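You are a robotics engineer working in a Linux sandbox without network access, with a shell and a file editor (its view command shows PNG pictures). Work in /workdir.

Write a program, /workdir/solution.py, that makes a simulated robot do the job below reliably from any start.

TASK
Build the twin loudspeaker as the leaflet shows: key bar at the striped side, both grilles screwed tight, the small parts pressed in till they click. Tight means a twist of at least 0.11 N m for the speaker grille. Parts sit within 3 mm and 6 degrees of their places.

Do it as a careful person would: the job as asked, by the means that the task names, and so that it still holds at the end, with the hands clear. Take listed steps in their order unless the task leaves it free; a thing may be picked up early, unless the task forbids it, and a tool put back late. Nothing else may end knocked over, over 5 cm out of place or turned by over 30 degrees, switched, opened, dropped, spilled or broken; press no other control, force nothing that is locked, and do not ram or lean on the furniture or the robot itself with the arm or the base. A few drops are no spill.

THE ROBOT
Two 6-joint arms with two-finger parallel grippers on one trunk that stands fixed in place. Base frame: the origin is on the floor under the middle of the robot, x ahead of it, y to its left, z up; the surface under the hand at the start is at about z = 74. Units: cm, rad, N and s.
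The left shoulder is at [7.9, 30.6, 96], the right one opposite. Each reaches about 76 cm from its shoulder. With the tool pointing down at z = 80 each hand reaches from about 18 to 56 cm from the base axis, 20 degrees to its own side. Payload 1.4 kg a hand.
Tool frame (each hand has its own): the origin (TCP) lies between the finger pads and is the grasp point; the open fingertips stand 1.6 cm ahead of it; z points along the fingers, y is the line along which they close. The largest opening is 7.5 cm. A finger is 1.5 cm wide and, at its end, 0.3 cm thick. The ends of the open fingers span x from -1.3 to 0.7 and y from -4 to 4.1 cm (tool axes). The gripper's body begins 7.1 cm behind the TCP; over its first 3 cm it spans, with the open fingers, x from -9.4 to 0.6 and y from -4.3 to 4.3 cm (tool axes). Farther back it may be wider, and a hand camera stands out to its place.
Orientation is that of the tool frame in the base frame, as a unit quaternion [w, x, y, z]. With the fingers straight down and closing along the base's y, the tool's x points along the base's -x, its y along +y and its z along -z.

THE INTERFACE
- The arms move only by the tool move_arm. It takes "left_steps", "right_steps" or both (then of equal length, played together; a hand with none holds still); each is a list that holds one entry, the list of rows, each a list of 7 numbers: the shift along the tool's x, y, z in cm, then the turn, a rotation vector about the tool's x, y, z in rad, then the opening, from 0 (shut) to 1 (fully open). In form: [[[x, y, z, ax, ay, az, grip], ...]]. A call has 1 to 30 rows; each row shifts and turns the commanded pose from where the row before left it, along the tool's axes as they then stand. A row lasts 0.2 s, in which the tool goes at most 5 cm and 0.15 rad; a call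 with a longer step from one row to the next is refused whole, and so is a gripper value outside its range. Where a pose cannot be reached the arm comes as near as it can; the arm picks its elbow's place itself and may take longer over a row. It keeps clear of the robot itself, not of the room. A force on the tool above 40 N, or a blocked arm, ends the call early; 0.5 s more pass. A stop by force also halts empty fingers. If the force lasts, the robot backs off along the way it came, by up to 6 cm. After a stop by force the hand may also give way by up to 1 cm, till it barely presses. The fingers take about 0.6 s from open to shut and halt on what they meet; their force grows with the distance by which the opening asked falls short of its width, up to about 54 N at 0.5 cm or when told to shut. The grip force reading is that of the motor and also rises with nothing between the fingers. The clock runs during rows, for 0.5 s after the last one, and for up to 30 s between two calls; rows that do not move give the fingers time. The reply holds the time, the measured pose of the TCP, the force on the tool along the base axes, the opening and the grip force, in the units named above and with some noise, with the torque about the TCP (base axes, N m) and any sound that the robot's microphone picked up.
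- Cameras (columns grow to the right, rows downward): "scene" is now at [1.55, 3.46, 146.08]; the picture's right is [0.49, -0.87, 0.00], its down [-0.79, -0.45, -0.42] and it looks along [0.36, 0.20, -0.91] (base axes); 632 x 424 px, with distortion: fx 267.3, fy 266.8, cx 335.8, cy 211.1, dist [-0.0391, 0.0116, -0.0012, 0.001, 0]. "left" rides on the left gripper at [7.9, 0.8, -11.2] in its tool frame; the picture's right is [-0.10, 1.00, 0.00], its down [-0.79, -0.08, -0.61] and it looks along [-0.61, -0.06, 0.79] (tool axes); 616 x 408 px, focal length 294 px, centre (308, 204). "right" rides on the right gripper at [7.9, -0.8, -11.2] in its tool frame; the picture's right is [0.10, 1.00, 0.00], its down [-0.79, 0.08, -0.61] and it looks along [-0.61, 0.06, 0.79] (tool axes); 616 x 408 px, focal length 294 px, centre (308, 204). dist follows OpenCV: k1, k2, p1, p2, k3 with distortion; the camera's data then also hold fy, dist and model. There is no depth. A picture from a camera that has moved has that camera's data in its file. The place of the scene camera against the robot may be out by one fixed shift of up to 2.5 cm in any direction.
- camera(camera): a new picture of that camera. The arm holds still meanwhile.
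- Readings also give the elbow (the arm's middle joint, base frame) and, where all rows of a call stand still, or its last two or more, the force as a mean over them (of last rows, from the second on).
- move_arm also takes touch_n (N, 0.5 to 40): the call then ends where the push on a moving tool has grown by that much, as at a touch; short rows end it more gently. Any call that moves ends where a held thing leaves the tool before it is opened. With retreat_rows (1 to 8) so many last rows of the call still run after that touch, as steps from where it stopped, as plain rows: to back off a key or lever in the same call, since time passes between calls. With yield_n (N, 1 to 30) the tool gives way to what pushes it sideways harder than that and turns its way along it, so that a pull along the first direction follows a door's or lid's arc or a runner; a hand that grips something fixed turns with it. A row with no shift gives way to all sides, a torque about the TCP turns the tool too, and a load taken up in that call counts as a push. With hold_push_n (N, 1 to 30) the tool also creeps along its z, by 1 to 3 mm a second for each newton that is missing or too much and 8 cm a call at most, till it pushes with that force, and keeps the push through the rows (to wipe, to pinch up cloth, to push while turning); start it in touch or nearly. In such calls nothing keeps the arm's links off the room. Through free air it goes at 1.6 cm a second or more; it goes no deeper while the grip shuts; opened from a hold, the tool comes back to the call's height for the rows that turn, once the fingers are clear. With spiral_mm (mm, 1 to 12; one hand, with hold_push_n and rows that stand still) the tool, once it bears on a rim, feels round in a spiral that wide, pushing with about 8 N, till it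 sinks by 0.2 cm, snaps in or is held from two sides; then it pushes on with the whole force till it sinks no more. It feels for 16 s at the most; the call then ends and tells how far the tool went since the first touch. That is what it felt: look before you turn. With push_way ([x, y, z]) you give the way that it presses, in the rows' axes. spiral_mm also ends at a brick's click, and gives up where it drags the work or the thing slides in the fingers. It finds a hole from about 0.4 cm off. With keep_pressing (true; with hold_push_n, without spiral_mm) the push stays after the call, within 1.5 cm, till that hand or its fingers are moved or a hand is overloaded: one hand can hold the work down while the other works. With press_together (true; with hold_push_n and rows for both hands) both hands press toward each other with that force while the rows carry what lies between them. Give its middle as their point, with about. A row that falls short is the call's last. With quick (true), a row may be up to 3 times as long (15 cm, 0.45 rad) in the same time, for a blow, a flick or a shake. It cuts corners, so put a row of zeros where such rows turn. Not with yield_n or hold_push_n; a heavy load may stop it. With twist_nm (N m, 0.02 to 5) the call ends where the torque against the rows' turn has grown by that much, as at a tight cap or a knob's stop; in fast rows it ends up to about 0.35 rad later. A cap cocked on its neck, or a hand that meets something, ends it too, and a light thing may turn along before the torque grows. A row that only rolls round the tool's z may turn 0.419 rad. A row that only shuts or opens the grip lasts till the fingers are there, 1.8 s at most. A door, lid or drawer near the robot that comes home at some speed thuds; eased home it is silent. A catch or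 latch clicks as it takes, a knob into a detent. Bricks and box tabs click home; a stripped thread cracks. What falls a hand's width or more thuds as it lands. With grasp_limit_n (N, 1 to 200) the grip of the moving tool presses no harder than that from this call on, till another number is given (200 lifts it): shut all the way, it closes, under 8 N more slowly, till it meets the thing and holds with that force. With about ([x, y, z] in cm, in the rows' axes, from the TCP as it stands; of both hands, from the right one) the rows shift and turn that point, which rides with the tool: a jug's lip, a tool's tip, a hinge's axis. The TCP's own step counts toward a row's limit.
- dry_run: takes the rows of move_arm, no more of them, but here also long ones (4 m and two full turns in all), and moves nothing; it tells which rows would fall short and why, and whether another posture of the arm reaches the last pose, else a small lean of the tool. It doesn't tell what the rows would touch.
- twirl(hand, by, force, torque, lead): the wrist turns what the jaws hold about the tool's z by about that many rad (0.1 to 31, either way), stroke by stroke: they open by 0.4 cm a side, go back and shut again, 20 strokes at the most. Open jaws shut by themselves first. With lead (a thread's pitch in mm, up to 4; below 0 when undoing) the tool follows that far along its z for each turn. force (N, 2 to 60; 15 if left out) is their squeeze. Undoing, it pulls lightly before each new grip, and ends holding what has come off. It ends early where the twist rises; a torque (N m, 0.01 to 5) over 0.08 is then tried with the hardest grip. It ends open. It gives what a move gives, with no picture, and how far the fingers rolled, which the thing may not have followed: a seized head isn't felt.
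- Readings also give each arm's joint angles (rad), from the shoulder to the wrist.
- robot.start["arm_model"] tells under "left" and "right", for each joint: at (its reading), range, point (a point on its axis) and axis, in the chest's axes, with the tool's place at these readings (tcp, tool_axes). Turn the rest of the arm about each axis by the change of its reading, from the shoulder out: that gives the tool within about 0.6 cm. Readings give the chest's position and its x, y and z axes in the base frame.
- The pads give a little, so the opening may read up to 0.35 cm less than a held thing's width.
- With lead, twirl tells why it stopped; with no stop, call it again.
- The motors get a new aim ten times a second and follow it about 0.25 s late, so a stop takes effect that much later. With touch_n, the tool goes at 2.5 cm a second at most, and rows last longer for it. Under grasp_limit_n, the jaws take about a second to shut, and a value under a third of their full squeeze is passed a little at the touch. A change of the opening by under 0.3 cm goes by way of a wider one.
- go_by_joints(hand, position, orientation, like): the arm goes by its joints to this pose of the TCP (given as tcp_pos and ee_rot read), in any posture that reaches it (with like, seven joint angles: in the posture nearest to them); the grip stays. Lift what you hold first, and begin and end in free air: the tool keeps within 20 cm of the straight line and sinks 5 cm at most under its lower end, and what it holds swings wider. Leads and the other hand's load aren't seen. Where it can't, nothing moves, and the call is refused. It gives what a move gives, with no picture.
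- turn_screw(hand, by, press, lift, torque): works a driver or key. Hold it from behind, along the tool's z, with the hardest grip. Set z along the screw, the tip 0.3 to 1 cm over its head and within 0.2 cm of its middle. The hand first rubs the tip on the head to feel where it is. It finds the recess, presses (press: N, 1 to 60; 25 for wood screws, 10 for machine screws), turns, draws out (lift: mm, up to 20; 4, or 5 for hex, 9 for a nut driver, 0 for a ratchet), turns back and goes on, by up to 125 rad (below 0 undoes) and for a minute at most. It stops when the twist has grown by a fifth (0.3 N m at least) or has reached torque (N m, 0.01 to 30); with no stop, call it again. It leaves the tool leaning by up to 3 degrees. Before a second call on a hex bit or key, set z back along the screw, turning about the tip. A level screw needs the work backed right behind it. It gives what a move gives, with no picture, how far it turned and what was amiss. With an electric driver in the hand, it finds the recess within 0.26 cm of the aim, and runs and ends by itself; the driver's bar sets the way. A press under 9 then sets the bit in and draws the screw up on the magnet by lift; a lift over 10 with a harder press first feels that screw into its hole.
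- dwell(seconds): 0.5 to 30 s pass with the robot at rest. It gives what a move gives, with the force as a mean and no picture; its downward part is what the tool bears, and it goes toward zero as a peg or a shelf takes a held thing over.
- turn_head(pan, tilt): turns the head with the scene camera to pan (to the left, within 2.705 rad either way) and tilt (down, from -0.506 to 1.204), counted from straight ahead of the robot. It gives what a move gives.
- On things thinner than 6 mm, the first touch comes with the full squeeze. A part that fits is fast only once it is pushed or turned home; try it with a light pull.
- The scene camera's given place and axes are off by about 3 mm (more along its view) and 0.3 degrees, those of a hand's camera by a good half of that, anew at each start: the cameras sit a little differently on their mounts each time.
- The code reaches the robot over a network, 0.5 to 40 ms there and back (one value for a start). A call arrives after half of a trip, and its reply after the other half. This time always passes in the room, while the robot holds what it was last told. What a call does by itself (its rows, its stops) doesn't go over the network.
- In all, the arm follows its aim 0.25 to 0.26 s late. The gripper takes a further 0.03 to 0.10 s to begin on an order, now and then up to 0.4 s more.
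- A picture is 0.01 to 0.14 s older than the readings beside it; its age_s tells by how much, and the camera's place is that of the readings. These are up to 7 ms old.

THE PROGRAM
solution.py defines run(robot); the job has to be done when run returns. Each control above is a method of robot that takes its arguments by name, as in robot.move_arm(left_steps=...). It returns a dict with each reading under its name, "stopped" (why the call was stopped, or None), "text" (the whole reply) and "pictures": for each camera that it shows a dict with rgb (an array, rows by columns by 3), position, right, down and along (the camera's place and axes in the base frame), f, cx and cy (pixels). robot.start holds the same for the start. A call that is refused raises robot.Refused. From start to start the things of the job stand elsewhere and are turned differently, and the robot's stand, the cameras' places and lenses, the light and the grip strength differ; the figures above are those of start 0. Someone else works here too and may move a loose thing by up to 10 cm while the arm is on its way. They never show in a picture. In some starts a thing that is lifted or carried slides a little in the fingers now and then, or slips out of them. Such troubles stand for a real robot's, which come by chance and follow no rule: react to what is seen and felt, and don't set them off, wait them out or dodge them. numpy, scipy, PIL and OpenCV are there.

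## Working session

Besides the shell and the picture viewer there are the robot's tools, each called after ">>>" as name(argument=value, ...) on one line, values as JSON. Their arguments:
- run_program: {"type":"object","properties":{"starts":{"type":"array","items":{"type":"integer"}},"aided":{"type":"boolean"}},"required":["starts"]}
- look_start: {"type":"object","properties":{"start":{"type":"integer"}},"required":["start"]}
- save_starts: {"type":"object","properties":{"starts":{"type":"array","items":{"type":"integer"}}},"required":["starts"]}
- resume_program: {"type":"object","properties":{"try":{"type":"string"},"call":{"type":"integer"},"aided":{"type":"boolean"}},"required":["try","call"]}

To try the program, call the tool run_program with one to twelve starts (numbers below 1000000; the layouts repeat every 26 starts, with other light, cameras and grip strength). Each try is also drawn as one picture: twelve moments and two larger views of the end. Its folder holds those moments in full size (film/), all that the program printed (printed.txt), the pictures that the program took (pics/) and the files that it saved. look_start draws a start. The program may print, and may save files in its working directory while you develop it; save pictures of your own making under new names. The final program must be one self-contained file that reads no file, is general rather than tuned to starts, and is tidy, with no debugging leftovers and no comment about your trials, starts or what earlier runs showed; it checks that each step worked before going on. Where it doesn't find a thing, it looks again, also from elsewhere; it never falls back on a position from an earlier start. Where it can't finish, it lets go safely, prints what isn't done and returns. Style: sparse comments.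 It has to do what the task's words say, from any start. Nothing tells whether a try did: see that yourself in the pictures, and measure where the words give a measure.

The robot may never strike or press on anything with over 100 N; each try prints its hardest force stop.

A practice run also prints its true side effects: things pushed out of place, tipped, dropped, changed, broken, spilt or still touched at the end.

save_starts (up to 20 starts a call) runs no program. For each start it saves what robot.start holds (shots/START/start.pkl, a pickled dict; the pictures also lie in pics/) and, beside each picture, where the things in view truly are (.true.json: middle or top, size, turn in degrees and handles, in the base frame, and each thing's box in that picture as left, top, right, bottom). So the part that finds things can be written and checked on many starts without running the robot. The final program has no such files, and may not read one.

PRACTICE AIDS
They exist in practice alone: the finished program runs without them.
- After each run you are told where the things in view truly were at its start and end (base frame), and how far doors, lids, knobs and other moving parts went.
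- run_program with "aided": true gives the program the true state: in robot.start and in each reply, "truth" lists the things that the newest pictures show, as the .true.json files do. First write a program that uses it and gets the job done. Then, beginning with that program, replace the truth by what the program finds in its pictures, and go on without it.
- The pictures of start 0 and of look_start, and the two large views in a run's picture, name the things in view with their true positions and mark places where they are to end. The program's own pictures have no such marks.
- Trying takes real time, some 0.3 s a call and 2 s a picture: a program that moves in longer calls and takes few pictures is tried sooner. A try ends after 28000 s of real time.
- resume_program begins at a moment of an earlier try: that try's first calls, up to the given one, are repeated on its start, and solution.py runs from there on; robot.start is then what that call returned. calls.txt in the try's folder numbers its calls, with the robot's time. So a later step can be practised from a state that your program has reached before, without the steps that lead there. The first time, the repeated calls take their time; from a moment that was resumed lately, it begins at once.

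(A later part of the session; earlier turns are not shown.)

```bash
cd /workdir; cat src/i_sight.py src/j_motion.py
```

```text
# ---------------------------------------------------------------- looking

LARGE = ("case", "rack", "baffle", "leaflet")
SMALL = [name for name in KINDS if name not in LARGE]
TRUNK = Shape().box(0, 0, 16.8, 43.5, 60, 85.9).drum(6, 30, 6, 85, 100).drum(6, -30, 6, 85, 100)


def blobs(mask, least):
    n, labels, stats, _ = cv2.connectedComponentsWithStats(mask.astype(np.uint8))
    return [labels == i for i in 1 + np.argsort(-stats[1:, 4]) if stats[i, 4] >= least]


def hull_of(mask):
    return cv2.convexHull(cv2.findNonZero(mask.astype(np.uint8)))[:, 0]


class Sight:
    """Keeps the list of things up to date from pictures."""

    def __init__(self, robot):
        self.robot, self.belief = robot, Belief()
        self.arms = [Arm(robot, side, self.belief) for side in SIDES]
        self.head = Head(robot, self.belief)
        self.things, self.table = self.belief.things, None

    def named(self, name):
        return [t for t in self.things if t.name == name]

    def add(self, name, pose, spread):
        return Thing(self.belief, name, pose, spread)

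    def forget(self, thing):
        self.things.remove(thing)
        self.belief.release(thing.at)

    def inland(self, P):
        """How far points lie inside the table's edge."""
        way = unit(np.roll(self.table, -1, 0) - self.table)
        off = np.asarray(P)[..., None, :2] - self.table
        return (way[:, 0] * off[..., 1] - way[:, 1] * off[..., 0]).min(-1)

    def covers(self, view, centre, radius, but=None):
        """The things that may hide what stands at centre."""
        ray, out = centre - view.cam.p, [(TRUNK, Pose(), 0.3)] * int(view.cam.p[0] < 17)
        for t in self.things:
            pose = t.pose
            d = pose(t.kind.centre) - view.cam.p
            along = np.clip(d @ ray / (ray @ ray), 0, 1)
            if t is not but and norm(d - along * ray) < t.kind.radius + radius:
                near = but is not None and (t is but.parent or t.parent is but or t.parent is but.parent is not None)
                out.append((t.shape, pose, (-0.012 if t.kind.size > 10 else 0.03) if near else 0.12))
        return out

    def observe(self, view, thing, least=0.45):
        fit = thing.sight(view, self.covers(view, thing.centre, thing.kind.radius, thing), least)
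        if fit.good:
            thing.accept(view, fit)
        return fit

    def mask_robot(self, view):
        mask = np.zeros((view.h, view.w), np.uint8)
        if view.owner is self.head:
            fill(mask, view.project(np.array([(x, y, 85.9) for x in (2, 16.9) for y in (-43.6, 43.6)])))
        for arm in self.arms:
            if arm is not view.owner:
                joints, _, tool = chain(arm.side, arm.q + arm.bent(arm.q))
                bones = [joints[0], joints[2], joints[3], joints[4], tool([-3, 0, -7]), tool([5, 0, -10]), tool.p]
                for a, b in zip(bones, bones[1:]):
                    Q = view.cam.inv(np.array([p + 6 * d for p in (a, b) for d in np.r_[np.eye(3), -np.eye(3)]]))
                    if Q[:, 2].min() > 3:
                        fill(mask, view.lens(Q))
        view.blind = view.blind | (mask > 0)

    def on_table(self, view, margin=0.0):
        uv = np.dstack(np.meshgrid(np.arange(0, view.w, 4) + 1.5, np.arange(0, view.h, 4) + 1.5))
        P = view.at_height(uv, TABLE)
        inside = self.inland(P) if self.table is not None else 1 - np.abs((P[..., :2] - [47, 0]) / [17, 35]).max(-1)
        inside[TRUNK.hides(P.reshape(-1, 3), view.cam.p, 0.2).reshape(inside.shape)] = -1
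        return (cv2.resize(inside.astype(np.float32), None, fx=4, fy=4)[:view.h, :view.w] > margin) & ~view.blind

    def colours(self, view):
        if view.colours is None:
            self.mask_robot(view)
            view.colours = Colours(view, self.on_table(view))
        return view.colours

    def find_table(self, view):
        bare = cv2.morphologyEx((self.colours(view).fore < 0.3).astype(np.uint8), cv2.MORPH_OPEN, np.ones((5, 5)))
        top = blobs(bare, 5000)
        if not top:
            raise Trouble("the table isn't in sight")
        P = view.at_height(hull_of(top[0]), TABLE)[:, :2].astype(np.float32)
        self.table = cv2.convexHull(cv2.boxPoints(cv2.minAreaRect(P)))[:, 0].astype(float)

    def find_leaflet(self, view):
        colours = self.colours(view)
        paper = blobs(cv2.morphologyEx((colours.fits("white") * (colours.D[..., 0] > 0.2) * ~view.blind > 0.2).astype(np.uint8),
                                       cv2.MORPH_CLOSE, np.ones((3, 3))), 1500)
        for blob in paper:
            P = view.at_height(hull_of(blob), TABLE)[:, :2]
            foot = P[np.argsort(P[:, 0])][0]
            legs = [(b - a) * np.sign(b[1] - a[1]) for a, b in zip(P, np.roll(P, 1, 0)) if max(a[0], b[0]) < foot[0] + 20]
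            if self.inland(foot) > 0 and legs:
                way = unit(max(legs, key=lambda d: d[1]))
                base = flat(0, 0, np.arctan2(-way[0], way[1]))
                Q = P @ base.R[:2, :2]
                front = Q[Q[:, 0] < Q[:, 0].min() + 2]
                pose = base @ Pose([Q[:, 0].min(), (front[:, 1].min() + front[:, 1].max()) / 2, 0])
                return self.note_down(view, "leaflet", pose, 0.7)

    def note_down(self, view, name, pose, spread):
        """A new thing, tied to the camera that saw it."""
        thing = self.add(name, pose, 3.0)
        if pose.tilt < 0.01:
            thing.local = flat(*pose.p[:2], pose.yaw, pose.p[2] if pose.p[2] > TABLE + 0.35 else TABLE)
        across = np.linalg.svd([pose.p - view.cam.p])[2][1:]
        self.belief.know(across @ thing.expected(view)[0][:3], across @ (pose.p - thing.local.p), [spread, spread])
        view.owner.place_camera(view)
        return thing

    def find_large(self, view):
        colours, area = self.colours(view), self.on_table(view)
        for name, paint in (("case", "teal"), ("rack", "navy"), ("baffle", "slate")):
            hidden = view.blind | self.taken(view, [t for t in self.things if t.name in LARGE and t.name != "leaflet"], 0)
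            mask = (colours.fits(paint) > 0.3) & area & ~hidden & ~self.taken(view, self.named("leaflet") * (name != "case"), 0)
            found = [identify(view, colours, blob, hidden, [name], topple=False) for blob in blobs(mask, 400)[:2]]
            best = max(filter(None, found), key=lambda g: g.value, default=None)
            if best and best.share > 0.3 and not self.named(name):
                self.note_down(view, name, best.pose, 0.25).stir(0, 0.02)

    def taken(self, view, things, margin):
        mask = np.zeros((view.h, view.w), bool)
        for t in things:
            mask |= silhouette(view, t.kind, t.pose)
        return grown(mask, margin) if margin else mask

    def find_small(self, view, known, within, topple=True):
        """Guesses for whatever shows on the table besides the known things."""
        colours = self.colours(view)
        hidden = ~self.on_table(view, 1.5) | self.taken(view, known, 2)
        todo, out = blobs((colours.fore > 0.5) & ~hidden, 3), []
        while todo:
            blob = todo.pop(0)
            v, u = np.nonzero(blob)
            spot = view.at_height([u.mean(), v.mean()], TABLE + 1)
            area = len(u) * (view.cam.inv(spot)[2] / view.f[0]) ** 2
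            if norm(spot - view.cam.p) > within or not 0.3 < area < 120:
                continue
            others = [c for c in self.covers(view, spot, 3) if any(c[0] is t.shape and norm(c[1].p - t.pose.p) < 1e-6 for t in known)]
            guess = identify(view, colours, blob, hidden, SMALL, others, topple)
            if guess and guess.share > 0.15 and guess.seen > 0.25:
                out.append(guess)
                hidden = hidden | grown(silhouette(view, KINDS[guess.name], guess.pose), 2)
                todo += [b for b in blobs(blob & ~hidden, 3) if b.sum() < len(u)]
        return out


# ---------------------------------------------------------------- getting about

PARK = np.array([-1.5, -0.2, 1.6, 1.4, PI / 2, 0])
CELLS = np.array([(x, y, TABLE + 0.8) for x in np.arange(18, 86, 3.0) for y in np.arange(-90, 91, 3.0)])


def stance(azimuth, pitch):
    """The tool's axes with the fingers leaning by pitch toward azimuth."""
    return rz(azimuth) @ ry(-pitch) @ DOWN


def bearing(arm, point):
    d = point - shoulder(arm.side)
    return np.arctan2(d[1], d[0]), norm(d[:2])


class Motion(Sight):
    def __init__(self, robot):
        super().__init__(robot)
        self.dice = np.random.default_rng(0)
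        self.unparked, self.unseen, self.failed_grips = set(self.arms), np.ones(len(CELLS)), []

    def obstacles(self, *skip):
        return [(t.shape, t.pose.inv, t.centre, t.kind.radius, t.pose(t.kind.hull)[:, 2].max())
                for t in self.things if t not in skip and not isinstance(t.parent, Arm)]

    @staticmethod
    def clearance(P, room, obstacles, far=3.0, table=True):
        out = min(far, (P[:, 2] - room).min() - TABLE if table else far)
        if (P[:, 0] - room).min() < 17.6 + far:
            out = min(out, (TRUNK.distance(P) - room).min() - 0.8)
        low = P[:, 2] - room
        for shape, inverse, centre, radius, top in obstacles:
            k = np.flatnonzero(low < top + out)
            k = k[norm(P[k] - centre) - room[k] < radius + out]
            if len(k):
                out = min(out, (shape.distance(inverse(P[k])) - room[k]).min())
        return out

    def carried_points(self, arm):
        return arm.points(max(arm.width, arm.grip * OPEN), None if arm.held is None else arm.held.local(arm.held.kind.skin))

    @staticmethod
    def raised(arm, q, height):
        pose = arm.model(q)[0]
        inward = unit((shoulder(arm.side) - pose.p) * [1, 1, 0])
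        for back in (0, 0.3, 0.7, 1.2):
            higher = arm.joints(pose.shifted(height * (UP + back * inward)), 0.0)
            if higher is not None:
                return higher
        return q - [0, height / 50, 0, 0, 0, 0]

    def route(self, arm, goal):
        """Readings that lead straight up, across in free air, and straight down to goal."""
        pts, room = self.carried_points(arm)
        obstacles, want = self.obstacles(), 2.2 + 1.5 * arm.doubt()

        def free(qs):
            return self.clearance(np.concatenate([arm.model(q)[0](pts[::2]) for q in qs]), np.tile(room[::2], len(qs)),
                                  obstacles, want + 1)

        def ladder(q, extra):
            steps = [q]
            while len(steps) < 10 and (free(steps[-1:]) < want + 0.3 or extra > 0):
                extra -= 1.5 * (free(steps[-1:]) >= want + 0.3)
                steps.append(self.raised(arm, q, 1.5 * len(steps)))
            return steps

        best = -np.inf, None
        for extra, fold in ((0, 0), (1.5, 0), (3, 0), (6, 0), (3, 0.5), (6, 0.5), (9, 0), (6, 1)):
            up, down = ladder(arm.q, extra), ladder(goal, extra)
            across = [up[-1], down[-1]]
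            if fold:
                tucked = [q + fold * np.r_[0, PARK[1:4] - q[1:4], 0, 0] for q in across]
                across[1:1] = tucked
            gap = min(free(np.linspace(a, b, 2 + int(norm(b - a) / 0.06))) for a, b in zip(across, across[1:]))
            if gap > best[0]:
                best = gap, up[1:] + across[1:-1] + down[::-1]
            if gap > want:
                break
        return best[1]

    def rise(self, arm, height=2.5):
        arm.lead([self.raised(arm, arm.q, h) for h in np.linspace(0, height, 4)[1:]], speed=0.4)

    def travel(self, arm, goal, exact=False, speed=0.8):
        q = arm.joints(goal, 0.0) if isinstance(goal, Pose) else goal
        if q is None:
            raise Trouble("out of reach")
        for other in self.arms:
            if other is not arm and other in self.unparked and goal is not PARK:
                self.park(other)
        self.unparked.add(arm)
        for _ in range(2):
            if arm.adrift or norm(arm.aim - arm.q) > 0.05:
                self.rise(arm, 3)
                arm.resync(arm.q)
            if arm.lead(self.route(arm, q), speed=speed):
                return arm.resync(arm.aim) if exact else None
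            arm.adrift = True
        raise Trouble("the %s arm was stopped on its way" % arm.side)

    def park(self, arm):
        if arm in self.unparked:
            self.travel(arm, PARK)
            self.unparked.discard(arm)

    def viewpoint(self, arm, point, azimuth, pitch, distance, row=130):
        R, mount = stance(azimuth, pitch), arm.mount
        return Pose(point - distance * unit(R @ mount.R @ [0, (row - 204) / 294, 1]) - R @ mount.p, R)

    def can_look(self, arm, pose, obstacles):
        pts, room = self.carried_points(arm)
        need = 1.5 + 2 * arm.doubt()
        return arm.joints(pose, 0.08) is not None and self.clearance(pose(pts), room, obstacles, need + 1) > need

    def hiding(self, eye, point, but=None):
        """The share of a spot that things hide from eye, or more than all of it behind the robot's trunk."""
        rim = point + circle(0, 0, 0.8, 0, 6)
        behind = [t.shape.hides(t.pose.inv(rim), t.pose.inv(eye), 0.15) for t in self.things
                  if t is not but and 1 < norm(t.centre - point) < 18 + t.kind.radius]
        return np.any(behind + [np.zeros(6)], 0).mean() + 2 * TRUNK.hides(rim, eye, 0.4).any()

    def look_at(self, point, distance=24, avoid=(), thing=None, arms=None):
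        """A hand camera's view of point, from another side than those in avoid, or None."""
        obstacles, options = self.obstacles(), []
        for arm in arms or self.arms:
            azimuth, reach = bearing(arm, point)
            for turn in (0, 0.4, -0.4, 0.9, -0.9, 1.5, -1.5):
                for pitch in (0.15, -0.15, 0.4, 0.65):
                    for far in (1, 1.25, 1.55):
                        pose = self.viewpoint(arm, point, azimuth + turn, pitch, distance * far)
                        eye = pose(arm.mount.p)
                        same = sum(np.exp(-(norm(unit(eye - point) - unit(e - point)) / 0.35) ** 2) for e in avoid)
                        cost = 0.2 * abs(turn) + abs(pitch - 0.15) + 2 * (far - 1) + 2 * same + reach / 40
                        options.append((cost + 0.5 * (arm not in self.unparked), arm, pose, eye))
        best = np.inf, None, None
        for cost, arm, pose, eye in sorted(options, key=lambda o: o[0]):
            if cost < best[0] and self.can_look(arm, pose, obstacles):
                stretch = max(BEND + 0.7 - arm.joints(pose)[2], 0)
                best = min(best, (cost + 3 * self.hiding(eye, point, thing) + 2 * stretch, arm, pose), key=lambda o: o[0])
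        if best[1] is not None:
            self.travel(best[1], best[2])
            return best[1].view()

    def orient(self, view, thing):
        """Observe a nearly symmetric thing, and weigh up which way round it stands."""
        others, pose = self.covers(view, thing.centre, thing.kind.radius, thing), thing.local
        fits = []
        for turn in (0, PI):
            thing.local = pose @ Pose(R=rz(turn))
            fits.append(thing.sight(view, others))
        flip = int(fits[1].match > fits[0].match)
        best, half = fits[flip], Pose(R=rz(PI))
        thing.local = pose @ half if flip and best.good else pose
        if best.good:
            other = track(view, thing.shape, best.pose @ half, prior_info([0.05] * 3 + [0.005] * 3), others, (2, 1.5, 1.5))
            lead = (best.match - other.match) * best.count + (1 - 2 * flip) * thing.lead
            thing.accept(view, best)
            thing.local = thing.local @ half if lead < 0 else thing.local
            thing.lead, thing.sure = abs(lead), abs(lead) > 50
        return best.good

    def calibrate(self, arm, looks):
        """Learn the arm's errors by looking at the large things from many postures."""
        good = 0
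        for _ in range(looks + 6):
            targets = [t for t in self.things if t.name in ("case", "baffle", "rack")]
            obstacles, best = self.obstacles(), (-np.inf, None)
            for _ in range(150):
                thing = targets[self.dice.integers(len(targets))]
                first = arm.doubt() > 0.8
                point = thing.centre + [*self.dice.uniform(-3, 3, 2) * (not first), 1]
                turn, pitch = self.dice.uniform([-1.6, -0.25], [1.6, 0.7]) * (0.5 if first else 1)
                pose = self.viewpoint(arm, point, bearing(arm, point)[0] + turn, pitch, self.dice.uniform(20, 32) + 10 * first, 115)
                q = arm.joints(pose, 0.1)
                if q is not None and self.can_look(arm, pose, obstacles):
                    S = self.belief.spread(self.belief.rows((arm.at, arm.model(q)[1])) * np.c_[[1, 1, 1, 15, 15, 15]])
                    gain = (1 if first else np.trace(S)) * (0.4 if thing.name == "rack" else 1 if thing.sure else 2) \
                        / norm(pose(arm.mount.p) - point)
                    best = max(best, (gain * self.dice.uniform(0.7, 1), pose), key=lambda o: o[0])
            if best[1] is None:
                break
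            self.travel(arm, best[1])
            good += self.see_large(arm.view())
            if good >= looks:
                return True
        return False

    @staticmethod
    def in_sight(view, P, things, margin):
        seen = view.clear(view.project(P), margin) & ~TRUNK.hides(P, view.cam.p, 0.5)
        for t in things:
            if t.name in LARGE:
                seen &= ~t.shape.hides(t.pose.inv(P), t.pose.inv(view.cam.p), 0.5)
        return seen

    def share_seen(self, view, thing):
        pose = thing.pose
        P = pose(thing.kind.skin)
        if view.cam.inv(P)[:, 2].min() < 2:
            return 0.0
        seen = view.clear(view.project(P), 2)
        for shape, at, grow in self.covers(view, thing.centre, thing.kind.radius, thing):
            seen &= ~shape.hides(at.inv(P), at.inv(view.cam.p), -0.03)
        return seen.mean()

    def see_large(self, view):
        """Observe the case, baffle and rack as far as they show. Tells whether one was found."""
        found = False
        shown = [(self.share_seen(view, t), t) for t in self.things if t.name in ("case", "baffle", "rack")]
        for share, thing in sorted(shown, key=lambda s: -s[0] / norm(s[1].centre - view.cam.p)):
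            if share > 0.4 and norm(thing.centre - view.cam.p) < 55:
                if thing.kind.period > PI and not thing.sure:
                    found |= self.orient(view, thing)
                else:
                    good = self.observe(view, thing).good or share > 0.6 and self.follow(view, thing)
                    thing.astray = not good and (thing.astray or share > 0.8)
                    found |= good
        return found

    def follow(self, view, thing):
        """Observe a large thing that may have been pushed a little, with what is built into it."""
        root, kept = lineage(thing)[0], self.belief.P.copy()
        root.stir(1.2, 0.06)
        if self.observe(view, thing, 0.55).good:
            return True
        self.belief.P = kept
        return False

    def scan(self, view, within=36):
        """Bring the list up to date with all that a close view shows."""
        self.see_large(view)
        near = np.flatnonzero((norm(CELLS - view.cam.p) < within) & (view.cam.inv(CELLS)[:, 2] > 5))
        self.unseen[near[self.in_sight(view, CELLS[near], self.things, 12)]] *= 0.2
        known, doubtful = [], []
        for t in list(self.things):
            plain = t.name in SMALL and t.parent is None and norm(t.centre - view.cam.p) < within \
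                and self.share_seen(view, t) > 0.85
            (doubtful if plain and not (t.sure and self.confirm(view, t)) else known).append(t)
        for guess in self.find_small(view, known, within + 4):
            centre = guess.pose(KINDS[guess.name].centre)
            sure = guess.seen > 0.8 and guess.match > (0.55 if guess.pose.tilt < 0.01 else 0.42) and guess.share > 0.3
            twins = [t for t in self.things if t.name in SMALL and t.parent is None and norm(t.centre - centre) < 1.3
                     or t in doubtful and t.name == guess.name and norm(t.centre - centre) < 3]
            if guess.pose.tilt > 0.01:
                sure &= any(t.name == guess.name and t.pose.R[:, 2] @ guess.pose.R[:, 2] > 0.85 for t in twins)
            if sure or guess.match > 0.4 and not any(t in known for t in twins):
                for t in twins:
                    self.forget(t)
                thing = self.note_down(view, guess.name, guess.pose, 0.15)
                thing.sure = sure and self.observe(view, thing, 0.4).good
        for t in doubtful:
            if t in self.things:
                self.forget(t)

    def confirm(self, view, thing):
        """Observe a thing, if its edges are plain, or faint and its colours are there."""
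        fit = thing.sight(view, self.covers(view, thing.centre, thing.kind.radius, thing), 0.42 if thing.pose.tilt < 0.01 else 0.33)
        if fit.good and not (thing.sure and fit.match > 0.54):
            centre = fit.pose(thing.kind.centre)
            half = int(1.4 * thing.kind.radius * view.f[0] / view.cam.inv(centre)[2]) + 3
            patch = Patch(view, self.colours(view), view.project(centre), half, view.blind)
            fit.good = patch.judge(thing.name, fit.pose).share > 0.15
        if fit.good:
            thing.accept(view, fit)
        return fit.good

    def survey(self, pan=0.0):
        for arm in self.arms:
            self.park(arm)
        self.robot.turn_head(pan=pan, tilt=1.0)
        view = self.head.view()
        if self.table is None:
            self.find_table(view)
        if not self.named("leaflet"):
            self.find_leaflet(view)
        self.find_large(view)
        for guess in self.find_small(view, list(self.things), 150, topple=False):
            if guess.match > 0.3 and min(bearing(arm, guess.pose.p)[1] for arm in self.arms) < 80:
                self.note_down(view, guess.name, guess.pose, 0.3)
        return view

    def inspect(self, distance=26):
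        """Have a close look at each thing that isn't known for sure."""
        eyes = []
        for _ in range(40):
            todo = [t for t in self.things if t.name in SMALL and not t.sure]
            if not todo:
                return
            side = -1 if self.arms[1] in self.unparked else 1
            thing = max(todo, key=lambda t: side * t.centre[1])
            spot = thing.centre
            before = [eye for at, eye in eyes if norm(at - spot) < 2]
            near = [t.centre for t in todo if norm(t.centre - spot) < 12 and not before and distance > 20]
            view = len(before) < 4 and self.look_at(np.mean(near + [spot], 0), 19 if before else distance, before, thing)
            if view:
                eyes.append((spot, view.cam.p))
                self.scan(view)
            else:
                self.forget(thing)
```

```bash
cd /workdir; cat src/k_plan.py; cat mk.sh lg.sh an.sh sub.py lib.py lv.py
```

```text
# ---------------------------------------------------------------- choosing grips and places

TURNS = (0, 0.3, -0.3, 0.6, -0.6, 0.9, -0.9, 1.2, -1.2, 1.5, -1.5, 1.85, -1.85)
PITCHES = (0.17, 0.0, 0.32, -0.2, 0.46, 0.58, 0.7, 0.8, 0.9, -0.4, -0.55)
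FAR_PITCHES = (0.7, 0.8, 0.88, 0.94, 0.98, 1.01, 1.04, 1.07, 1.1, 1.13)


class Seat:
    """Where a part belongs on its host, how deep it goes in and how much play it has there.
    press, for a part that clicks in, is the height at which fingertips push it home and how far apart.
    thread is how much further down a part screws. The finer the fit, the less the hand should lean,
    since its camera can't tell distance."""

    def __init__(self, name, on, at, depth, play, press=None, thread=0.0):
        self.name, self.on, self.local = name, on, Pose(at)
        self.depth, self.play, self.press, self.thread, self.thing = depth, play, press, thread, None
        self.short = 0.45 * depth if press else 0.05 if thread else 0.6
        self.lean = 0.3 if play < 0.15 else 0.6

    @property
    def host(self):
        return self.on.thing if isinstance(self.on, Seat) else self.on

    @property
    def pose(self):
        return self.host.pose @ self.local


class Grip:
    """A way to hold a thing: the tool's pose and the middle of the grip, in the thing's frame.
    The open hand may come at it askew, and leave it to the pads to turn it square."""

    def __init__(self, arm, tool, point, width, cost, askew=Pose()):
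        self.arm, self.tool, self.point, self.width, self.cost = arm, tool, np.array(point, float), width, cost
        self.strain, self.opening, self.askew = cost, None, askew

    @property
    def onset(self):
        return self.askew @ self.tool


class Place:
    """Where a held thing is to go, how far short of it the fingers let it come, and how wide they may open there."""

    def __init__(self, pose, cost, short, opening):
        self.pose, self.cost, self.short, self.opening = pose, cost, short, opening


def heading(R):
    return np.arctan2(-R[0, 1], R[1, 1])


def pitch_of(R):
    return np.arctan2(-R[2, 0], -R[2, 2])


class Planner(Motion):
    @staticmethod
    def strain(arm, pose):
        """What it costs to work with the tool at this pose; infinite if it can't be done."""
        q = arm.joints(pose, 0.04)
        if q is None or arm.joints(pose.shifted(3 * UP), 0.01) is None:
            return np.inf
        margin = np.minimum(q - Q_LO, Q_HI - q)
        pitch = pitch_of(pose.R)
        return 4 * np.maximum(0.2 - margin, 0).sum() + 2 * max(0.65 + BEND - q[2], 0) + 0.12 * abs(q[5]) \
            + 0.3 * abs(q[4] - PI / 2) + abs(pitch - 0.15) + 2 * max(pitch - 0.5, 0) + max(-pitch, 0)

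    def hand_gap(self, arm, pose, width, obstacles, table=True):
        pts, room = arm.points(width)
        gap = self.clearance(pose(pts), room, obstacles, 1.5, False)
        return min(gap, (pose(pts)[:, 2] - room).min() - TABLE + 0.2) if table else gap

    def grips(self, thing):
        """All grips that an arm can reach, the best first. Whether they are free is left to vet."""
        pose, out = thing.pose, []
        for rank, (point, closing, width, reach) in enumerate(thing.kind.grips):
            spot, any_way = pose(point), closing is None and abs(pose.R[2, 2]) > 0.97
            for arm in self.arms:
                azimuth, far = bearing(arm, spot)
                if any_way:
                    ways = [rz(azimuth + turn)[:, 1] for turn in TURNS]
                else:
                    y = unit(np.cross(UP, pose.R[:, 2])) if closing is None else pose.R @ rz(closing)[:, 0]
                    ways = [y, -y] if abs(y[2]) < 0.75 else []
                for y in ways * int(far < 77):
                    z = unit(y * y[2] - UP)
                    square = np.c_[np.cross(y, z), y, z]
                    off, styles = wrap(azimuth - heading(square)), [(0, 0, 0, reach, PITCHES, 0.1 * rank)]
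                    if far > (60 if abs(off) < 0.8 else 52) and abs(off) < (0.1 if any_way else 1.6):
                        spare = 0.07 * width if closing is None else np.ptp(pose(thing.kind.hull) @ square[:, 0]) / 2 - 0.7
                        styles += [(skew, roll, share * spare, 1.42, FAR_PITCHES, 1 + 5 * abs(skew) + 6 * abs(roll) + share)
                                   for skew in {0, np.clip(off, -0.3, 0.3), np.clip(off, -0.6, 0.6)} for share in (0, 0.5, 1)
                                   for roll in (0, 0.2, -0.2, 0.4, -0.4)[:5 if far > 69 else 1]]
                    for skew, roll, back, out_by, pitches, penalty in styles:
                        middle = spot + back * square[:, 0]
                        for pitch in pitches:
                            R = square @ ry(-pitch)
                            askew = Pose(spot, rz(skew) @ rotm(roll * R[:, 2])) @ Pose(-spot)
                            tool = Pose(middle - R @ [0.05 + 0.25 * np.sin(pitch) * (out_by == reach), 0, out_by], R)
                            tool.p[2] += max(TABLE + 0.14 - tool(finger_points(width))[:, 2].min(), 0)
                            cost = self.strain(arm, askew @ tool) + penalty + thing.kind.mass * 1.5 * norm((middle - thing.centre)[:2])
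                            if cost < np.inf:
                                out.append(Grip(arm, pose.inv @ tool, pose.inv(middle), width, cost, pose.inv @ askew @ pose))
        return sorted(out, key=lambda g: g.cost)

    def vet(self, thing, grip, obstacles):
        """Find how wide the fingers may open on their way to a grip."""
        for rise in np.arange(0, 0.4 if thing.parent is None else 0.6, 0.05):
            lifted = grip.tool.shifted(rise * thing.pose.R[2])
            if thing.shape.distance(lifted(finger_points(grip.width + 0.5))).min() > 0.1 and (
                    thing.parent is None or self.hand_gap(grip.arm, thing.pose @ lifted, grip.width + 0.4, obstacles) > 0.2):
                break
        else:
            return False
        arm, tool = grip.arm, thing.pose @ grip.askew @ lifted
        span = grip.width + norm(rotv(grip.askew.R)) * thing.kind.radius * 1.4
        for penalty, extra in ((0, 1.8), (0.2, 1.2), (0.7, 0.7), (1.5, 0.4)):
            opening = min(span + extra, OPEN)
            gap = min(self.hand_gap(arm, tool.shifted(h * UP), w, obstacles)
                      for h, w in ((0, opening), (0, grip.width), (1.5, opening), (3, opening)))
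            if gap > 0.2 and thing.shape.distance(thing.pose.inv(tool(finger_points(opening)))).min() > 0.09:
                view = max(self.hiding(tool.shifted(h * UP)(arm.mount.p), thing.centre, thing) for h in (1, 3))
                grip.tool, grip.opening = lifted, opening
                grip.cost += penalty + 2 * max(0.3 - gap, 0) + 3 * view + max(0.8 - opening + span, 0)
                grip.cost += 1.5 * sum(a is arm and norm(tool.minus(p) * [1, 1, 1, 6, 6, 6]) < 2.2 for a, p in self.failed_grips)
                return view < 1.5
        return False

    def place(self, grip, pose, obstacles, short=0.0, limit=np.inf):
        """Whether the grip can bring its thing to within short above this pose."""
        arm, tool = grip.arm, pose @ grip.tool
        if limit <= 0 or not -0.7 < pitch_of(tool.R) < 1.2 or abs(tool.R[2, 1]) > 0.75:
            return None
        cost = self.strain(arm, tool) + 2 * abs(tool.R[2, 1])
        if TRUNK.hides(pose.p + circle(0, 0, 1, 0, 4), tool(arm.mount.p), 0.4).any():
            return None
        rise = 0.0
        while rise <= short and cost + rise < limit:
            gap = self.hand_gap(arm, tool.shifted(rise * UP), grip.width, obstacles)
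            for penalty, extra in ((0, 1.0), (0.4, 0.5)) * int(gap > 0.04):
                opening = min(grip.width + extra, OPEN)
                if all(self.hand_gap(arm, tool.shifted((rise + h) * UP), opening, obstacles) > (0.12 if h else 0.04) for h in (0, 0.5, 2)):
                    return Place(pose, cost + penalty + rise, rise, opening)
            rise += max(0.06, 0.05 - gap)
        return None

    def placing(self, grip, kind, pose, obstacles, short=0.1, limit=np.inf):
        """The best place among those that the thing's symmetry makes alike, or None."""
        y = grip.tool.R[:, 1]
        if kind.period:
            turns = np.arange(0, 6.28, kind.period)
        elif abs(pose.R[2, 2]) > 0.97:
            turns = (bearing(grip.arm, pose.p)[0] - heading(pose.R @ grip.tool.R) + np.array(TURNS)) * np.sign(pose.R[2, 2])
        else:
            turns = np.arctan2(pose.R[2, 1], pose.R[2, 0]) - np.arctan2(y[1], y[0]) + np.array([PI / 2, -PI / 2])
        best = None
        for turn in turns:
            found = self.place(grip, pose @ Pose(R=rz(turn)), obstacles, short, limit)
            if found and found.cost < limit:
                best, limit = found, found.cost
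        return best

    def offers(self, thing, obstacles):
        """The free grips, about the best first, without those that a round thing makes alike."""
        given = []
        for grip in self.grips(thing):
            key = grip.arm, round(pitch_of(thing.pose.R @ grip.tool.R), 2)
            if given.count(key) < 3 and self.vet(thing, grip, obstacles):
                if not thing.kind.period and abs(thing.pose.R[2, 2]) > 0.97:
                    given += [key] * (3 if grip.cost < grip.strain + 0.1 else 1)
                given += [key] * int(grip.strain > 3)
                yield grip

    def choose(self, thing, pose, short=0.1, offers=None, obstacles=None, lean=np.inf):
        """The cheapest way to bring a thing to a pose in one move: cost, grip and place."""
        obstacles, best = obstacles or self.obstacles(thing), (np.inf, None, None)
        for grip in offers or self.offers(thing, obstacles):
            if grip.strain > best[0]:
                break
            cost = grip.cost + 0.2 * (grip.arm not in self.unparked) + 20 * max(pitch_of(grip.tool.R) - lean, 0)
            place = self.placing(grip, thing.kind, pose, obstacles, short, best[0] - cost)
            if place:
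                best = cost + place.cost, grip, place
        return best

    def room_at(self, points, but, keep_off=None):
        """How far each point of the table is from everything on it, and from the case if it stood at keep_off."""
        P = np.c_[points, np.full(len(points), TABLE + 0.3)]
        out = np.minimum(self.inland(P), P[:, 0] - 19)
        if keep_off is not None:
            out = np.minimum(out, norm(np.maximum(np.abs(keep_off.inv(P)[:, :2]) - [11.3, 5.8], 0)) - 0.7)
        for t in self.things:
            if t is not but and t.parent is None:
                lo, hi, Q = t.kind.hull.min(0)[:2], t.kind.hull.max(0)[:2], t.pose.inv(P)[:, :2]
                gap = norm(Q - np.clip(Q, lo, hi)) if t.name in LARGE else norm((P - t.centre)[:, :2]) - t.kind.radius
                out = np.minimum(out, gap - 1.0 * (t.name in ("case", "leaflet")))
        return out

    def spots(self, thing, toward, keep_off=None):
        """Free spots of the table within easy reach as cost, place and turn (None for any), the best first."""
        grid = np.stack(np.meshgrid(np.arange(26, 58, 2.0), np.arange(-56, 57, 2.0)), -1).reshape(-1, 2)
        far = np.array([norm(grid - shoulder(arm.side)[:2]) for arm in toward]).min(0)
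        grid, far = grid[(far < 56) & (far > 24)], far[(far < 56) & (far > 24)]
        cost = 0.12 * np.maximum(far - 43, 0) + 0.1 * np.maximum(30 - far, 0) + 0.02 * norm(grid - thing.centre[:2])
        if thing.name in SMALL:
            room = self.room_at(grid, thing, keep_off) - thing.kind.radius
            out = [(c + 0.25 * max(5.5 - r, 0), p, None) for c, p, r in zip(cost, grid, room) if r > 1.5]
        else:
            plan = np.array([(x, y, 0) for x in np.linspace(-11, 11, 11) for y in np.linspace(-5.5, 5.5, 6)])
            out = []
            for yaw in np.arange(12) * PI / 12:
                room = self.room_at((grid[:, None] + (plan @ rz(yaw).T)[:, :2]).reshape(-1, 2), thing, keep_off)
                out += [(c + 0.5 * max(3 - r, 0), p, yaw) for c, p, r in zip(cost, grid, room.reshape(len(grid), -1).min(1)) if r > 1.0]
        return sorted(out, key=lambda o: o[0])

    def staging(self, thing, seat=None, keep_off=None):
        """The cheapest way to put a thing down elsewhere, from where it goes well to its seat: cost, grip and place."""
        kind, here, obstacles = thing.kind, thing.local, self.obstacles(thing)
        offers = list(self.offers(thing, obstacles))
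        toward = [min(self.arms, key=lambda a: bearing(a, seat.pose.p)[1])] if seat else self.arms
        spots, options = [], []
        for cost, spot, yaw in self.spots(thing, toward, keep_off) + self.spots(thing, self.arms, keep_off):
            reached = any(bearing(arm, np.r_[spot, 0])[1] < 60 for arm in {g.arm for g in offers})
            if reached and len(spots) < 6 and all(norm(spot - p) > 9 or yaw != y for _, p, y in spots):
                spots.append((cost, spot, yaw))
        for cost, spot, yaw in spots * bool(offers):
            for R in kind.rests[:1] if here.tilt < 0.1 else kind.rests:
                level = abs(R[2, 2]) > 0.999
                for turn in np.arange(0, kind.period + 0.01 if level else 6.28, PI / 6) if yaw is None else (yaw, yaw + PI):
                    pose = kind.resting(*spot, rz(turn) @ R)
                    first, grip, place = self.choose(thing, pose, 0.1, offers, obstacles)
                    if grip and (norm(pose.p - here.p) > 5 or norm(place.pose.minus(here)[3:]) > 0.4):
                        options.append((first + cost, grip, place))
        best = np.inf, None, None
        for cost, grip, place in sorted(options, key=lambda o: o[0])[:40]:
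            if cost + 0.5 < best[0]:
                thing.local = place.pose
                onward = self.choose(thing, seat.pose, seat.short, lean=seat.lean)[0] if seat else np.inf
                thing.local = here
                best = min(best, (cost + min(onward, 7 * bool(seat) + 2 * place.pose.tilt), grip, place), key=lambda o: o[0])
        return best

    def accessible(self, seat, obstacles):
        """Whether some grip leaves room for the hand at a seat."""
        thing = self.named(seat.name)[0]
        here, thing.local = thing.local, seat.pose
        grips, thing.local = self.grips(thing), here
        high = seat.pose.shifted(seat.short * UP)
        return any(self.hand_gap(g.arm, high @ g.tool, g.width + 1, obstacles) > 0.2 for g in grips if g.cost < 1.3)

    def bench_spots(self, case):
        """Poses for the case in good reach of the arms, with what stands in their way, the best first."""
        out, pose = [], case.local
        others = [t for t in self.things if t is not case and t.parent is None]
        skins = [t.pose(t.kind.skin if t.name in LARGE else t.kind.centre[None]) for t in others]
        marks = np.array([(*p, 0) for p in COLLARS + POSTS])
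        corners = np.array([(x, y, 0) for x in (-11.3, 11.3) for y in (-5.8, 5.8)])
        bases = np.array([shoulder(side)[:2] for side in SIDES])
        P = np.concatenate(skins)
        starts = np.cumsum([0] + [len(s) for s in skins])[:-1]
        size = np.array([0 if t.name in LARGE else t.kind.radius for t in others])
        fixed = np.array([t.name in ("rack", "leaflet") for t in others])
        dear = np.array([9.0 if t.name == "baffle" else 4.0 if t.kind.size < 3.5 else 2.5 for t in others])
        poses = [flat(x, y, pose.yaw + turn) for x in np.arange(24, 48, 2.0) for y in np.arange(-24, 25, 2.0)
                 for turn in np.radians(np.arange(-90, 91, 15))]
        for at in poses + [pose]:
            far = norm(at(marks)[:, None, :2] - bases)
            if far[:2].min(1).max() > 45.5 or far.min() < 24 or self.inland(at(corners)).min() < 0.5 or at(corners)[:, 0].min() < 19:
                continue
            gap = np.minimum.reduceat(norm(np.maximum(np.abs(at.inv(P)[:, :2]) - [11.3, 5.8], 0)), starts) - size
            blocked = (gap < 1.2) & (at is not pose)
            if not (blocked & fixed).any():
                cost = dear[blocked].sum() + 0.6 * (np.maximum(3.5 - gap, 0) * ~blocked * ~fixed).sum() \
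                    + 0.2 * np.maximum(far.max(0) - 48, 0).sum() + 1.5 * (at is not pose) + 0.5 * abs(wrap(at.yaw - pose.yaw)) \
                    + 0.5 * max(far[:2].min(1).max() - 42, 0) + 0.3 * max(23 - at(corners)[:, 0].min(), 0)
                out.append((cost, at, [t for t, b in zip(others, blocked) if b]))
        return sorted(out, key=lambda o: o[0])
#!/bin/bash
# concatenate src (+ an optional dev file that overrides run) into solution.py
cat src/*.py "$@" > solution.py; python -m py_compile solution.py
#!/bin/bash
# lg.sh run [from to]: compact log
grep -v '^  File\|^    [a-z~^]\|^Traceback\|^<run_path>\|^     *[~^]' runs/$1/printed.txt | sed 's/match //g; s/ of / /g; s/array//g; s/  */ /g; s/999999999*//g; s/\[ /[/g' | awk '/^search/{n++; if(n>3) next} !/^search/{if(n>3) print "   (+" n-3 " searches)"; n=0} {print}' | cut -c1-${W:-170} | sed -n "${2:-1},${3:-9999}p"
#!/bin/bash
# anomalies of runs
for r in "$@"; do echo "=== $r"; W=${W:-150} ./lg.sh $r | grep -v 'heard: snap' | grep 'Trying\|Looking\|blocked\|SLID\|#\|searches\|failed\|Trouble\|Error\|bearings\|^{\|state end\|locate' | cut -c1-${W:-150}; done
def sub(path, a, b, n=1):
    import glob
    path=glob.glob('/workdir/src/'+path+'*')[0] if '/' not in path else path
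    s=open(path).read()
    assert s.count(a)>=1, (path, a)
    assert n==0 or s.count(a)==n, (path, a, s.count(a))
    open(path,'w').write(s.replace(a,b))
import glob,pickle,time,sys
for _f in sorted(glob.glob('/workdir/src/*.py')): exec(compile(open(_f).read(),_f,'exec'))
from mont import mont
from grid import grid
np.set_printoptions(precision=2,suppress=True,linewidth=170)
def draw(view,items,k=2,box=None,gam=.7,flip=True):
    im=cv2.resize((255*(view.rgb/255.)**gam).astype(np.uint8),None,fx=k,fy=k,interpolation=cv2.INTER_CUBIC)
    for it in items:
        P,uv,n,w,cue=view.outline(*it)
        for u in uv: cv2.circle(im,tuple(np.rint(((u+.5)*k-.5)*8).astype(int)),6,(255,60,0),-1,cv2.LINE_AA,3)
    if box is not None:
        x0,y0,x1,y1=[int(max(0,b)*k) for b in box];im=im[y0:y1,x0:x1]
    return im[::-1,::-1].copy() if flip else im
def rectify(view,pose,z,hx,hy,k=60,gam=.7,st=1):
    xs=np.arange(-hx,hx,1/k);ys=np.arange(hy,-hy,-1/k)
    X,Y=np.meshgrid(xs,ys);uv=view.project(pose(np.stack([X,Y,np.full_like(X,z)],-1)))
    im=cv2.remap((255*(view.rgb/255.)**gam).astype(np.uint8),uv.astype(np.float32),None,cv2.INTER_CUBIC)
    for x in np.arange(-int(hx),hx,st):
        for y in np.arange(-int(hy),hy,st):
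            cv2.circle(im,(int(round((x+hx)*k)),int(round((hy-y)*k))),2 if x*y==0 else 1,(255,0,0),-1)
    return im
def bundle(make,th,views,poses,free,reaches=(4,3,2,2,1.5,1.5),psig=(1,1,1,.1,.1,.1),tsig=.2,others=None):
    th=dict(th);th0=dict(th);poses=list(poses);p0=list(poses);m=len(free)
    for reach in reaches:
        S=make(**th);D=[make(**{**th,k:th[k]+1e-5}) for k in free]
        N=m+6*len(views);H=np.zeros((N,N));b=np.zeros(N);rs=[]
        for i,(v,pose) in enumerate(zip(views,poses)):
            eye=pose.inv(v.cam.p);PA=S.edges(eye)[0]
            P,uv,n,w,cue=v.outline(S,pose,others[i] if others else ())
            from scipy.spatial import cKDTree
            idx=cKDTree(PA).query(P)[1]
            d,g=v.snap(uv,n,cue,reach);X=pose(P)
            dn=np.stack([((v.project(X+e*.01)-uv)*n).sum(1)*100 for e in np.eye(3)],1)
            J=np.zeros((len(P),N));J[:,m+6*i:m+6*i+6]=np.c_[dn,np.cross(X-pose.p,dn)]
            for j,Sd in enumerate(D):
                Pd=Sd.edges(eye)[0]
                if len(Pd)==len(PA): J[:,j]=((((Pd-PA)[idx]*1e5)@pose.R.T)*dn).sum(1)
            k=w*g*g/(g*g+25)/(1+(d/max(.5*reach,.6))**2)**2/.25
            H+=J.T@(J*k[:,None]);b+=J.T@(k*d);rs.append((w*g*g/(g*g+4)*np.exp(-(d/.9)**2)).sum()/w.sum())
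            I=prior_info(psig);H[m+6*i:m+6*i+6,m+6*i:m+6*i+6]+=I;b[m+6*i:m+6*i+6]+=I@p0[i].minus(pose)
        for j,k in enumerate(free): H[j,j]+=1/tsig**2;b[j]+=(th0[k]-th[k])/tsig**2
        x=np.linalg.solve(H,b)
        for j,k in enumerate(free): th[k]+=x[j]
        poses=[p.nudged(x[m+6*i:m+6*i+6]) for i,p in enumerate(poses)]
    sd=np.sqrt(np.diag(np.linalg.inv(H)))
    print('match',np.array(rs));print(', '.join(f'{k}={th[k]:.3f}({sd[j]:.3f})' for j,k in enumerate(free)))
    return th,poses
def hview(r,side,w=7.5):
    v=View(r['pictures'][side]);v.blind=gripper_mask(v,cam_mount(side),w);return v
from lib import *
def loadv(run,n):
    d=pickle.load(open('runs/%s/v%04d.pkl'%(run,n),'rb'));p,R=d['cam']
    v=View(dict(rgb=cv2.imdecode(d['rgb'],1),f=d['f'][0],cx=d['c'][0]+.5,cy=d['c'][1]+.5,position=p,right=R[:,0],down=R[:,1],along=R[:,2]))
    v.blind=np.unpackbits(d['blind'])[:v.h*v.w].reshape(v.h,v.w)>0
    return v,[(n,Pose(p,R),f,h) for n,p,R,s,f,h in d['things']]
if __name__=='__main__':
  ims=[]
  for run,n in (('033_start67',1019),('033_start67',1025),('033_start67',1035),('033_start67',1044),('033_start54',468),('033_start54',492),('033_start58',607),('033_start58',655),('032_start32',574),('032_start32',602),('032_start32',606),('032_start32',610)):
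    v,T=loadv(run,n);b=[p for k,p,f,h in T if k=='baffle'][0]
    c=min(COLLARS,key=lambda c:norm(v.project(b([*c,1]))-[308,150]))
    im=rectify(v,b@Pose([*c,0]),1.19,3.2,3.2,50,.55,st=9)
    for r in (2.2,): cv2.circle(im,(160,160),int(r*50),(255,0,255),1)
    cv2.putText(im,str(n),(5,20),0,.7,(255,255,0),2);ims.append(im)
  mont(ims,4,'v/a.png')
```

```bash
cd /workdir; W=170 ./lg.sh 033_start42 | grep -n "" | sed -n '/state baffle/,$p' | grep -v '^[0-9]*: hosts' | cut -c1-190 | tail -n 75; cat ov.py zo.py zz.py mont.py | head -60
```

```text
96:== state baffle after call 362 real 590 s, cpu 97
97:shift rivet at 43.5, -28.4 right pitch 10 [28. -6. 74.] tilt 0
98: grip miss [0.76 -0.06 0.04] width 1.29 1.4 22.4 374
99: held 0.73 48 0 [0.41 -0.01 2.93] [-0.4 0.44 44.94] 378
100: set down [1.35 2.11 -0.64] [0.1 -0.22 -0.09]
101:fit rivet at 28.1, -5.8 left pitch 10 cost 0.6 short 0.3
102: grip miss [0.14 0.16 0.2 ] width 1.28 1.4 23.1 399
105: aligned [-0.03 -0.16 15.17] [0.15 -0.13 -1.88] 406
106: lowered [-0.28 0.13 5.75] [0.38 0.62 -1.84] to 5.54 407
107: down [-0.47 0.28 1.1 ] [0.51 0.93 -1.92] 408
108: bore 3 [-0.6 0.35 1.04] [1.6 -1.4 3.8] 409
110: #419 move_arm heard: snap
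112:== state rivet after call 422 real 668 s, cpu 106
113:fit rivet at 57.9, -43.3 right pitch 18 cost 1.3 short 0.3
114: grip miss [0.89 -0.85 0.62] width 1.26 1.4 22.4 431
117: aligned [0.46 0.29 13.82] [-0.38 -0.26 1.56] 439
118: lowered [1.24 1.97 11.77] [-0.14 -0.35 1.55] to 5.54 440
119: urged 4 [1.17 1.7 11.33] 441
120: urged 7 [1.23 1.49 10.61] 442
122: blocked [2.09 3.8 12.9 ] [0.47 -0.2 1.64] 444
125: aligned [-0.1 0.05 14.82] [1.4 0.43 0.59] 459
126: lowered [-0.03 -0. 8.19] [1.24 0.52 0.55] to 5.54 460
127: down [-0.46 -1.03 0.7 ] [0.72 0.77 0.54] 461
128: bore 3 [-0.57 -1.27 0.28] [0.4 1.3 3.7] 462
130: #474 move_arm heard: snap
131: pressed 2 [0.75 1.92 -0.43] [0.3 -1.1 2.7] 474
133:== state rivet after call 477 real 738 s, cpu 112
134:shift rivet at 68.1, 11.7 left pitch 40 [48. 26. 74.] tilt 0
135:Looking for the rivet again.
136: 483
137:search ['rivet'] [66. 12. 74.8] 5.21
138:search ['rivet'] [39. 30. 74.8] 4.26
139:search ['rivet'] [51. 3. 74.8] 3.45
140:   (+31 searches)
141:shift rivet at 63.7, -1.6 left pitch 46 [48. 24. 74.] tilt 0
142: grip miss [-0.05 -0.38 0.14] width 1.29 1.4 21.5 585
143: held 0.73 57 3 [1.43 -0.01 2.25] [-0.57 -1.01 20.19] 589
144: set down [-0.89 -0.22 -0.77] [-0.1 -0.16 -0.15]
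145:fit rivet at 47.9, 24.0 left pitch 10 cost 0.3 short 0.1
146: grip miss [0.6 0.24 0.52] width 1.24 1.4 22.5 603
150: aligned [-0.02 -0.16 15.33] [0.66 -0.49 0.81] 618
151: lowered [0.83 -0.24 7.77] [0.75 -0.26 0.77] to 5.54 619
152: down [0.14 -0.15 1.49] [0.84 0.06 0.76] 620
153: bore 3 [-0.07 -0.21 1.29] [0.5 0.1 4.2] 621
155: #633 move_arm heard: snap
156: pressed 2 [0.56 0.41 0.64] [1.7 -1.1 2.5] 633
158:== state rivet after call 636 real 962 s, cpu 147
159:search ['rivet'] [69. 69. 74.8] 0.39
160:search ['rivet'] [51. 60. 74.8] 0.29
161:search ['rivet'] [51. 42. 74.8] 1.46
162:   (+18 searches)
163: W.attempt(W.fit,seat);save(W,seat.name)
164:== state failed after call 710 real 1084 s, cpu 168
import sys,glob,cv2,numpy as np
from mont import mont
d=glob.glob('runs/'+sys.argv[1])[0]
fs=[]
for a in sys.argv[2:]:
    if '-' in a:
        lo,hi=map(int,a.split('-'));fs+=[f for f in sorted(glob.glob(d+'/o*.jpg')) if lo<=int(f[-8:-4])<=hi]
    else: fs.append(d+'/o%04d.jpg'%int(a))
ims=[cv2.imread(f)[...,::-1] for f in fs]
n=len(ims);cols=1 if n==1 else 2 if n<=6 else 3
mont(ims,cols,'v/a.png',1 if n<=6 else 0.7)
print(n)
# zoomed crops around the fingertips: zo.py run n n ...
import sys,glob,cv2,numpy as np,pickle
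from mont import mont
ns=[];import os;D=int(os.environ.get('D',0))
for a in sys.argv[1:]:
    if 'start' in a: d=glob.glob('runs/'+a)[0]
    elif '-' in a:
        lo,hi=map(int,a.split('-'));ns+=[(d,n) for n in sorted(int(f[-8:-4]) for f in glob.glob(d+'/o*.jpg')) if lo<=n<=hi]
    else: ns.append((d,min((int(f[-8:-4]) for f in glob.glob(d+'/o*.jpg')),key=lambda n:abs(n-int(a)))))
ims=[]
for d,n in ns:
    raw=cv2.imdecode(pickle.load(open(d+'/v%04d.pkl'%n,'rb'))['rgb'],1)[:300][::-1,::-1]
    raw=(255*(raw/255.)**.75).astype(np.uint8);o=cv2.imread(d+'/o%04d.jpg'%n)[...,::-1]
    a=cv2.resize(raw[70+D:200+D,243:373],None,fx=2.4,fy=2.4,interpolation=cv2.INTER_CUBIC);b=cv2.resize(o[105+D*3//2:300+D*3//2,364:559],None,fx=1.6,fy=1.6,interpolation=cv2.INTER_CUBIC)
    im=np.vstack([a,b]);cv2.putText(im,str(n),(5,20),0,.7,(255,255,0),2);ims.append(im)
mont(ims,6 if len(ims)>6 else len(ims),'v/a.png')
# zz.py run x0 y0 x1 y1 (flipped picture px) n n n : raw and overlay crops
import sys,glob,cv2,numpy as np,pickle
from mont import mont
d=glob.glob('runs/'+sys.argv[1])[0];x0,y0,x1,y1=map(int,sys.argv[2:6]);ims=[];k=min(380/(x1-x0),420/(y1-y0))
for a in sys.argv[6:]:
    n=min((int(f[-8:-4]) for f in glob.glob(d+'/o*.jpg')),key=lambda n:abs(n-int(a)))
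    raw=cv2.imdecode(pickle.load(open(d+'/v%04d.pkl'%n,'rb'))['rgb'],1)[:300][::-1,::-1]
    raw=(255*(raw/255.)**.75).astype(np.uint8);o=cv2.imread(d+'/o%04d.jpg'%n)[...,::-1]
    a=cv2.resize(raw[y0:y1,x0:x1],None,fx=k,fy=k,interpolation=cv2.INTER_CUBIC);b=cv2.resize(o[y0*3//2:y1*3//2,x0*3//2:x1*3//2],a.shape[1::-1],interpolation=cv2.INTER_CUBIC)
    im=np.vstack([a,b]);cv2.putText(im,str(n),(5,20),0,.7,(255,255,0),2);ims.append(im)
mont(ims,min(len(ims),6),'v/a.png')
import pickle,numpy as np,cv2,sys
def mont(ims,cols,out,scale=1):
    ims=[cv2.resize(i,None,fx=scale,fy=scale,interpolation=cv2.INTER_CUBIC) if scale!=1 else i for i in ims]
    h=max(i.shape[0] for i in ims);w=max(i.shape[1] for i in ims)
    rows=(len(ims)+cols-1)//cols
    M=np.zeros((rows*h,cols*w,3),np.uint8)
    for k,i in enumerate(ims):
        M[(k//cols)*h:(k//cols)*h+i.shape[0],(k%cols)*w:(k%cols)*w+i.shape[1]]=i
    cv2.imwrite(out,M[...,::-1])
if __name__=='__main__':
    for g in range(3):
        ims=[]
        for s in range(g*9,min(26,g*9+9)):
            try: d=pickle.load(open(f'shots/{s}/start.pkl','rb'))
            except: continue
            im=d['pictures']['scene']['rgb'].copy()
            cv2.putText(im,str(s),(5,25),0,1,(255,255,0),2)
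            ims.append(im)
        mont(ims,3,f'v/scenes{g}.png')
```

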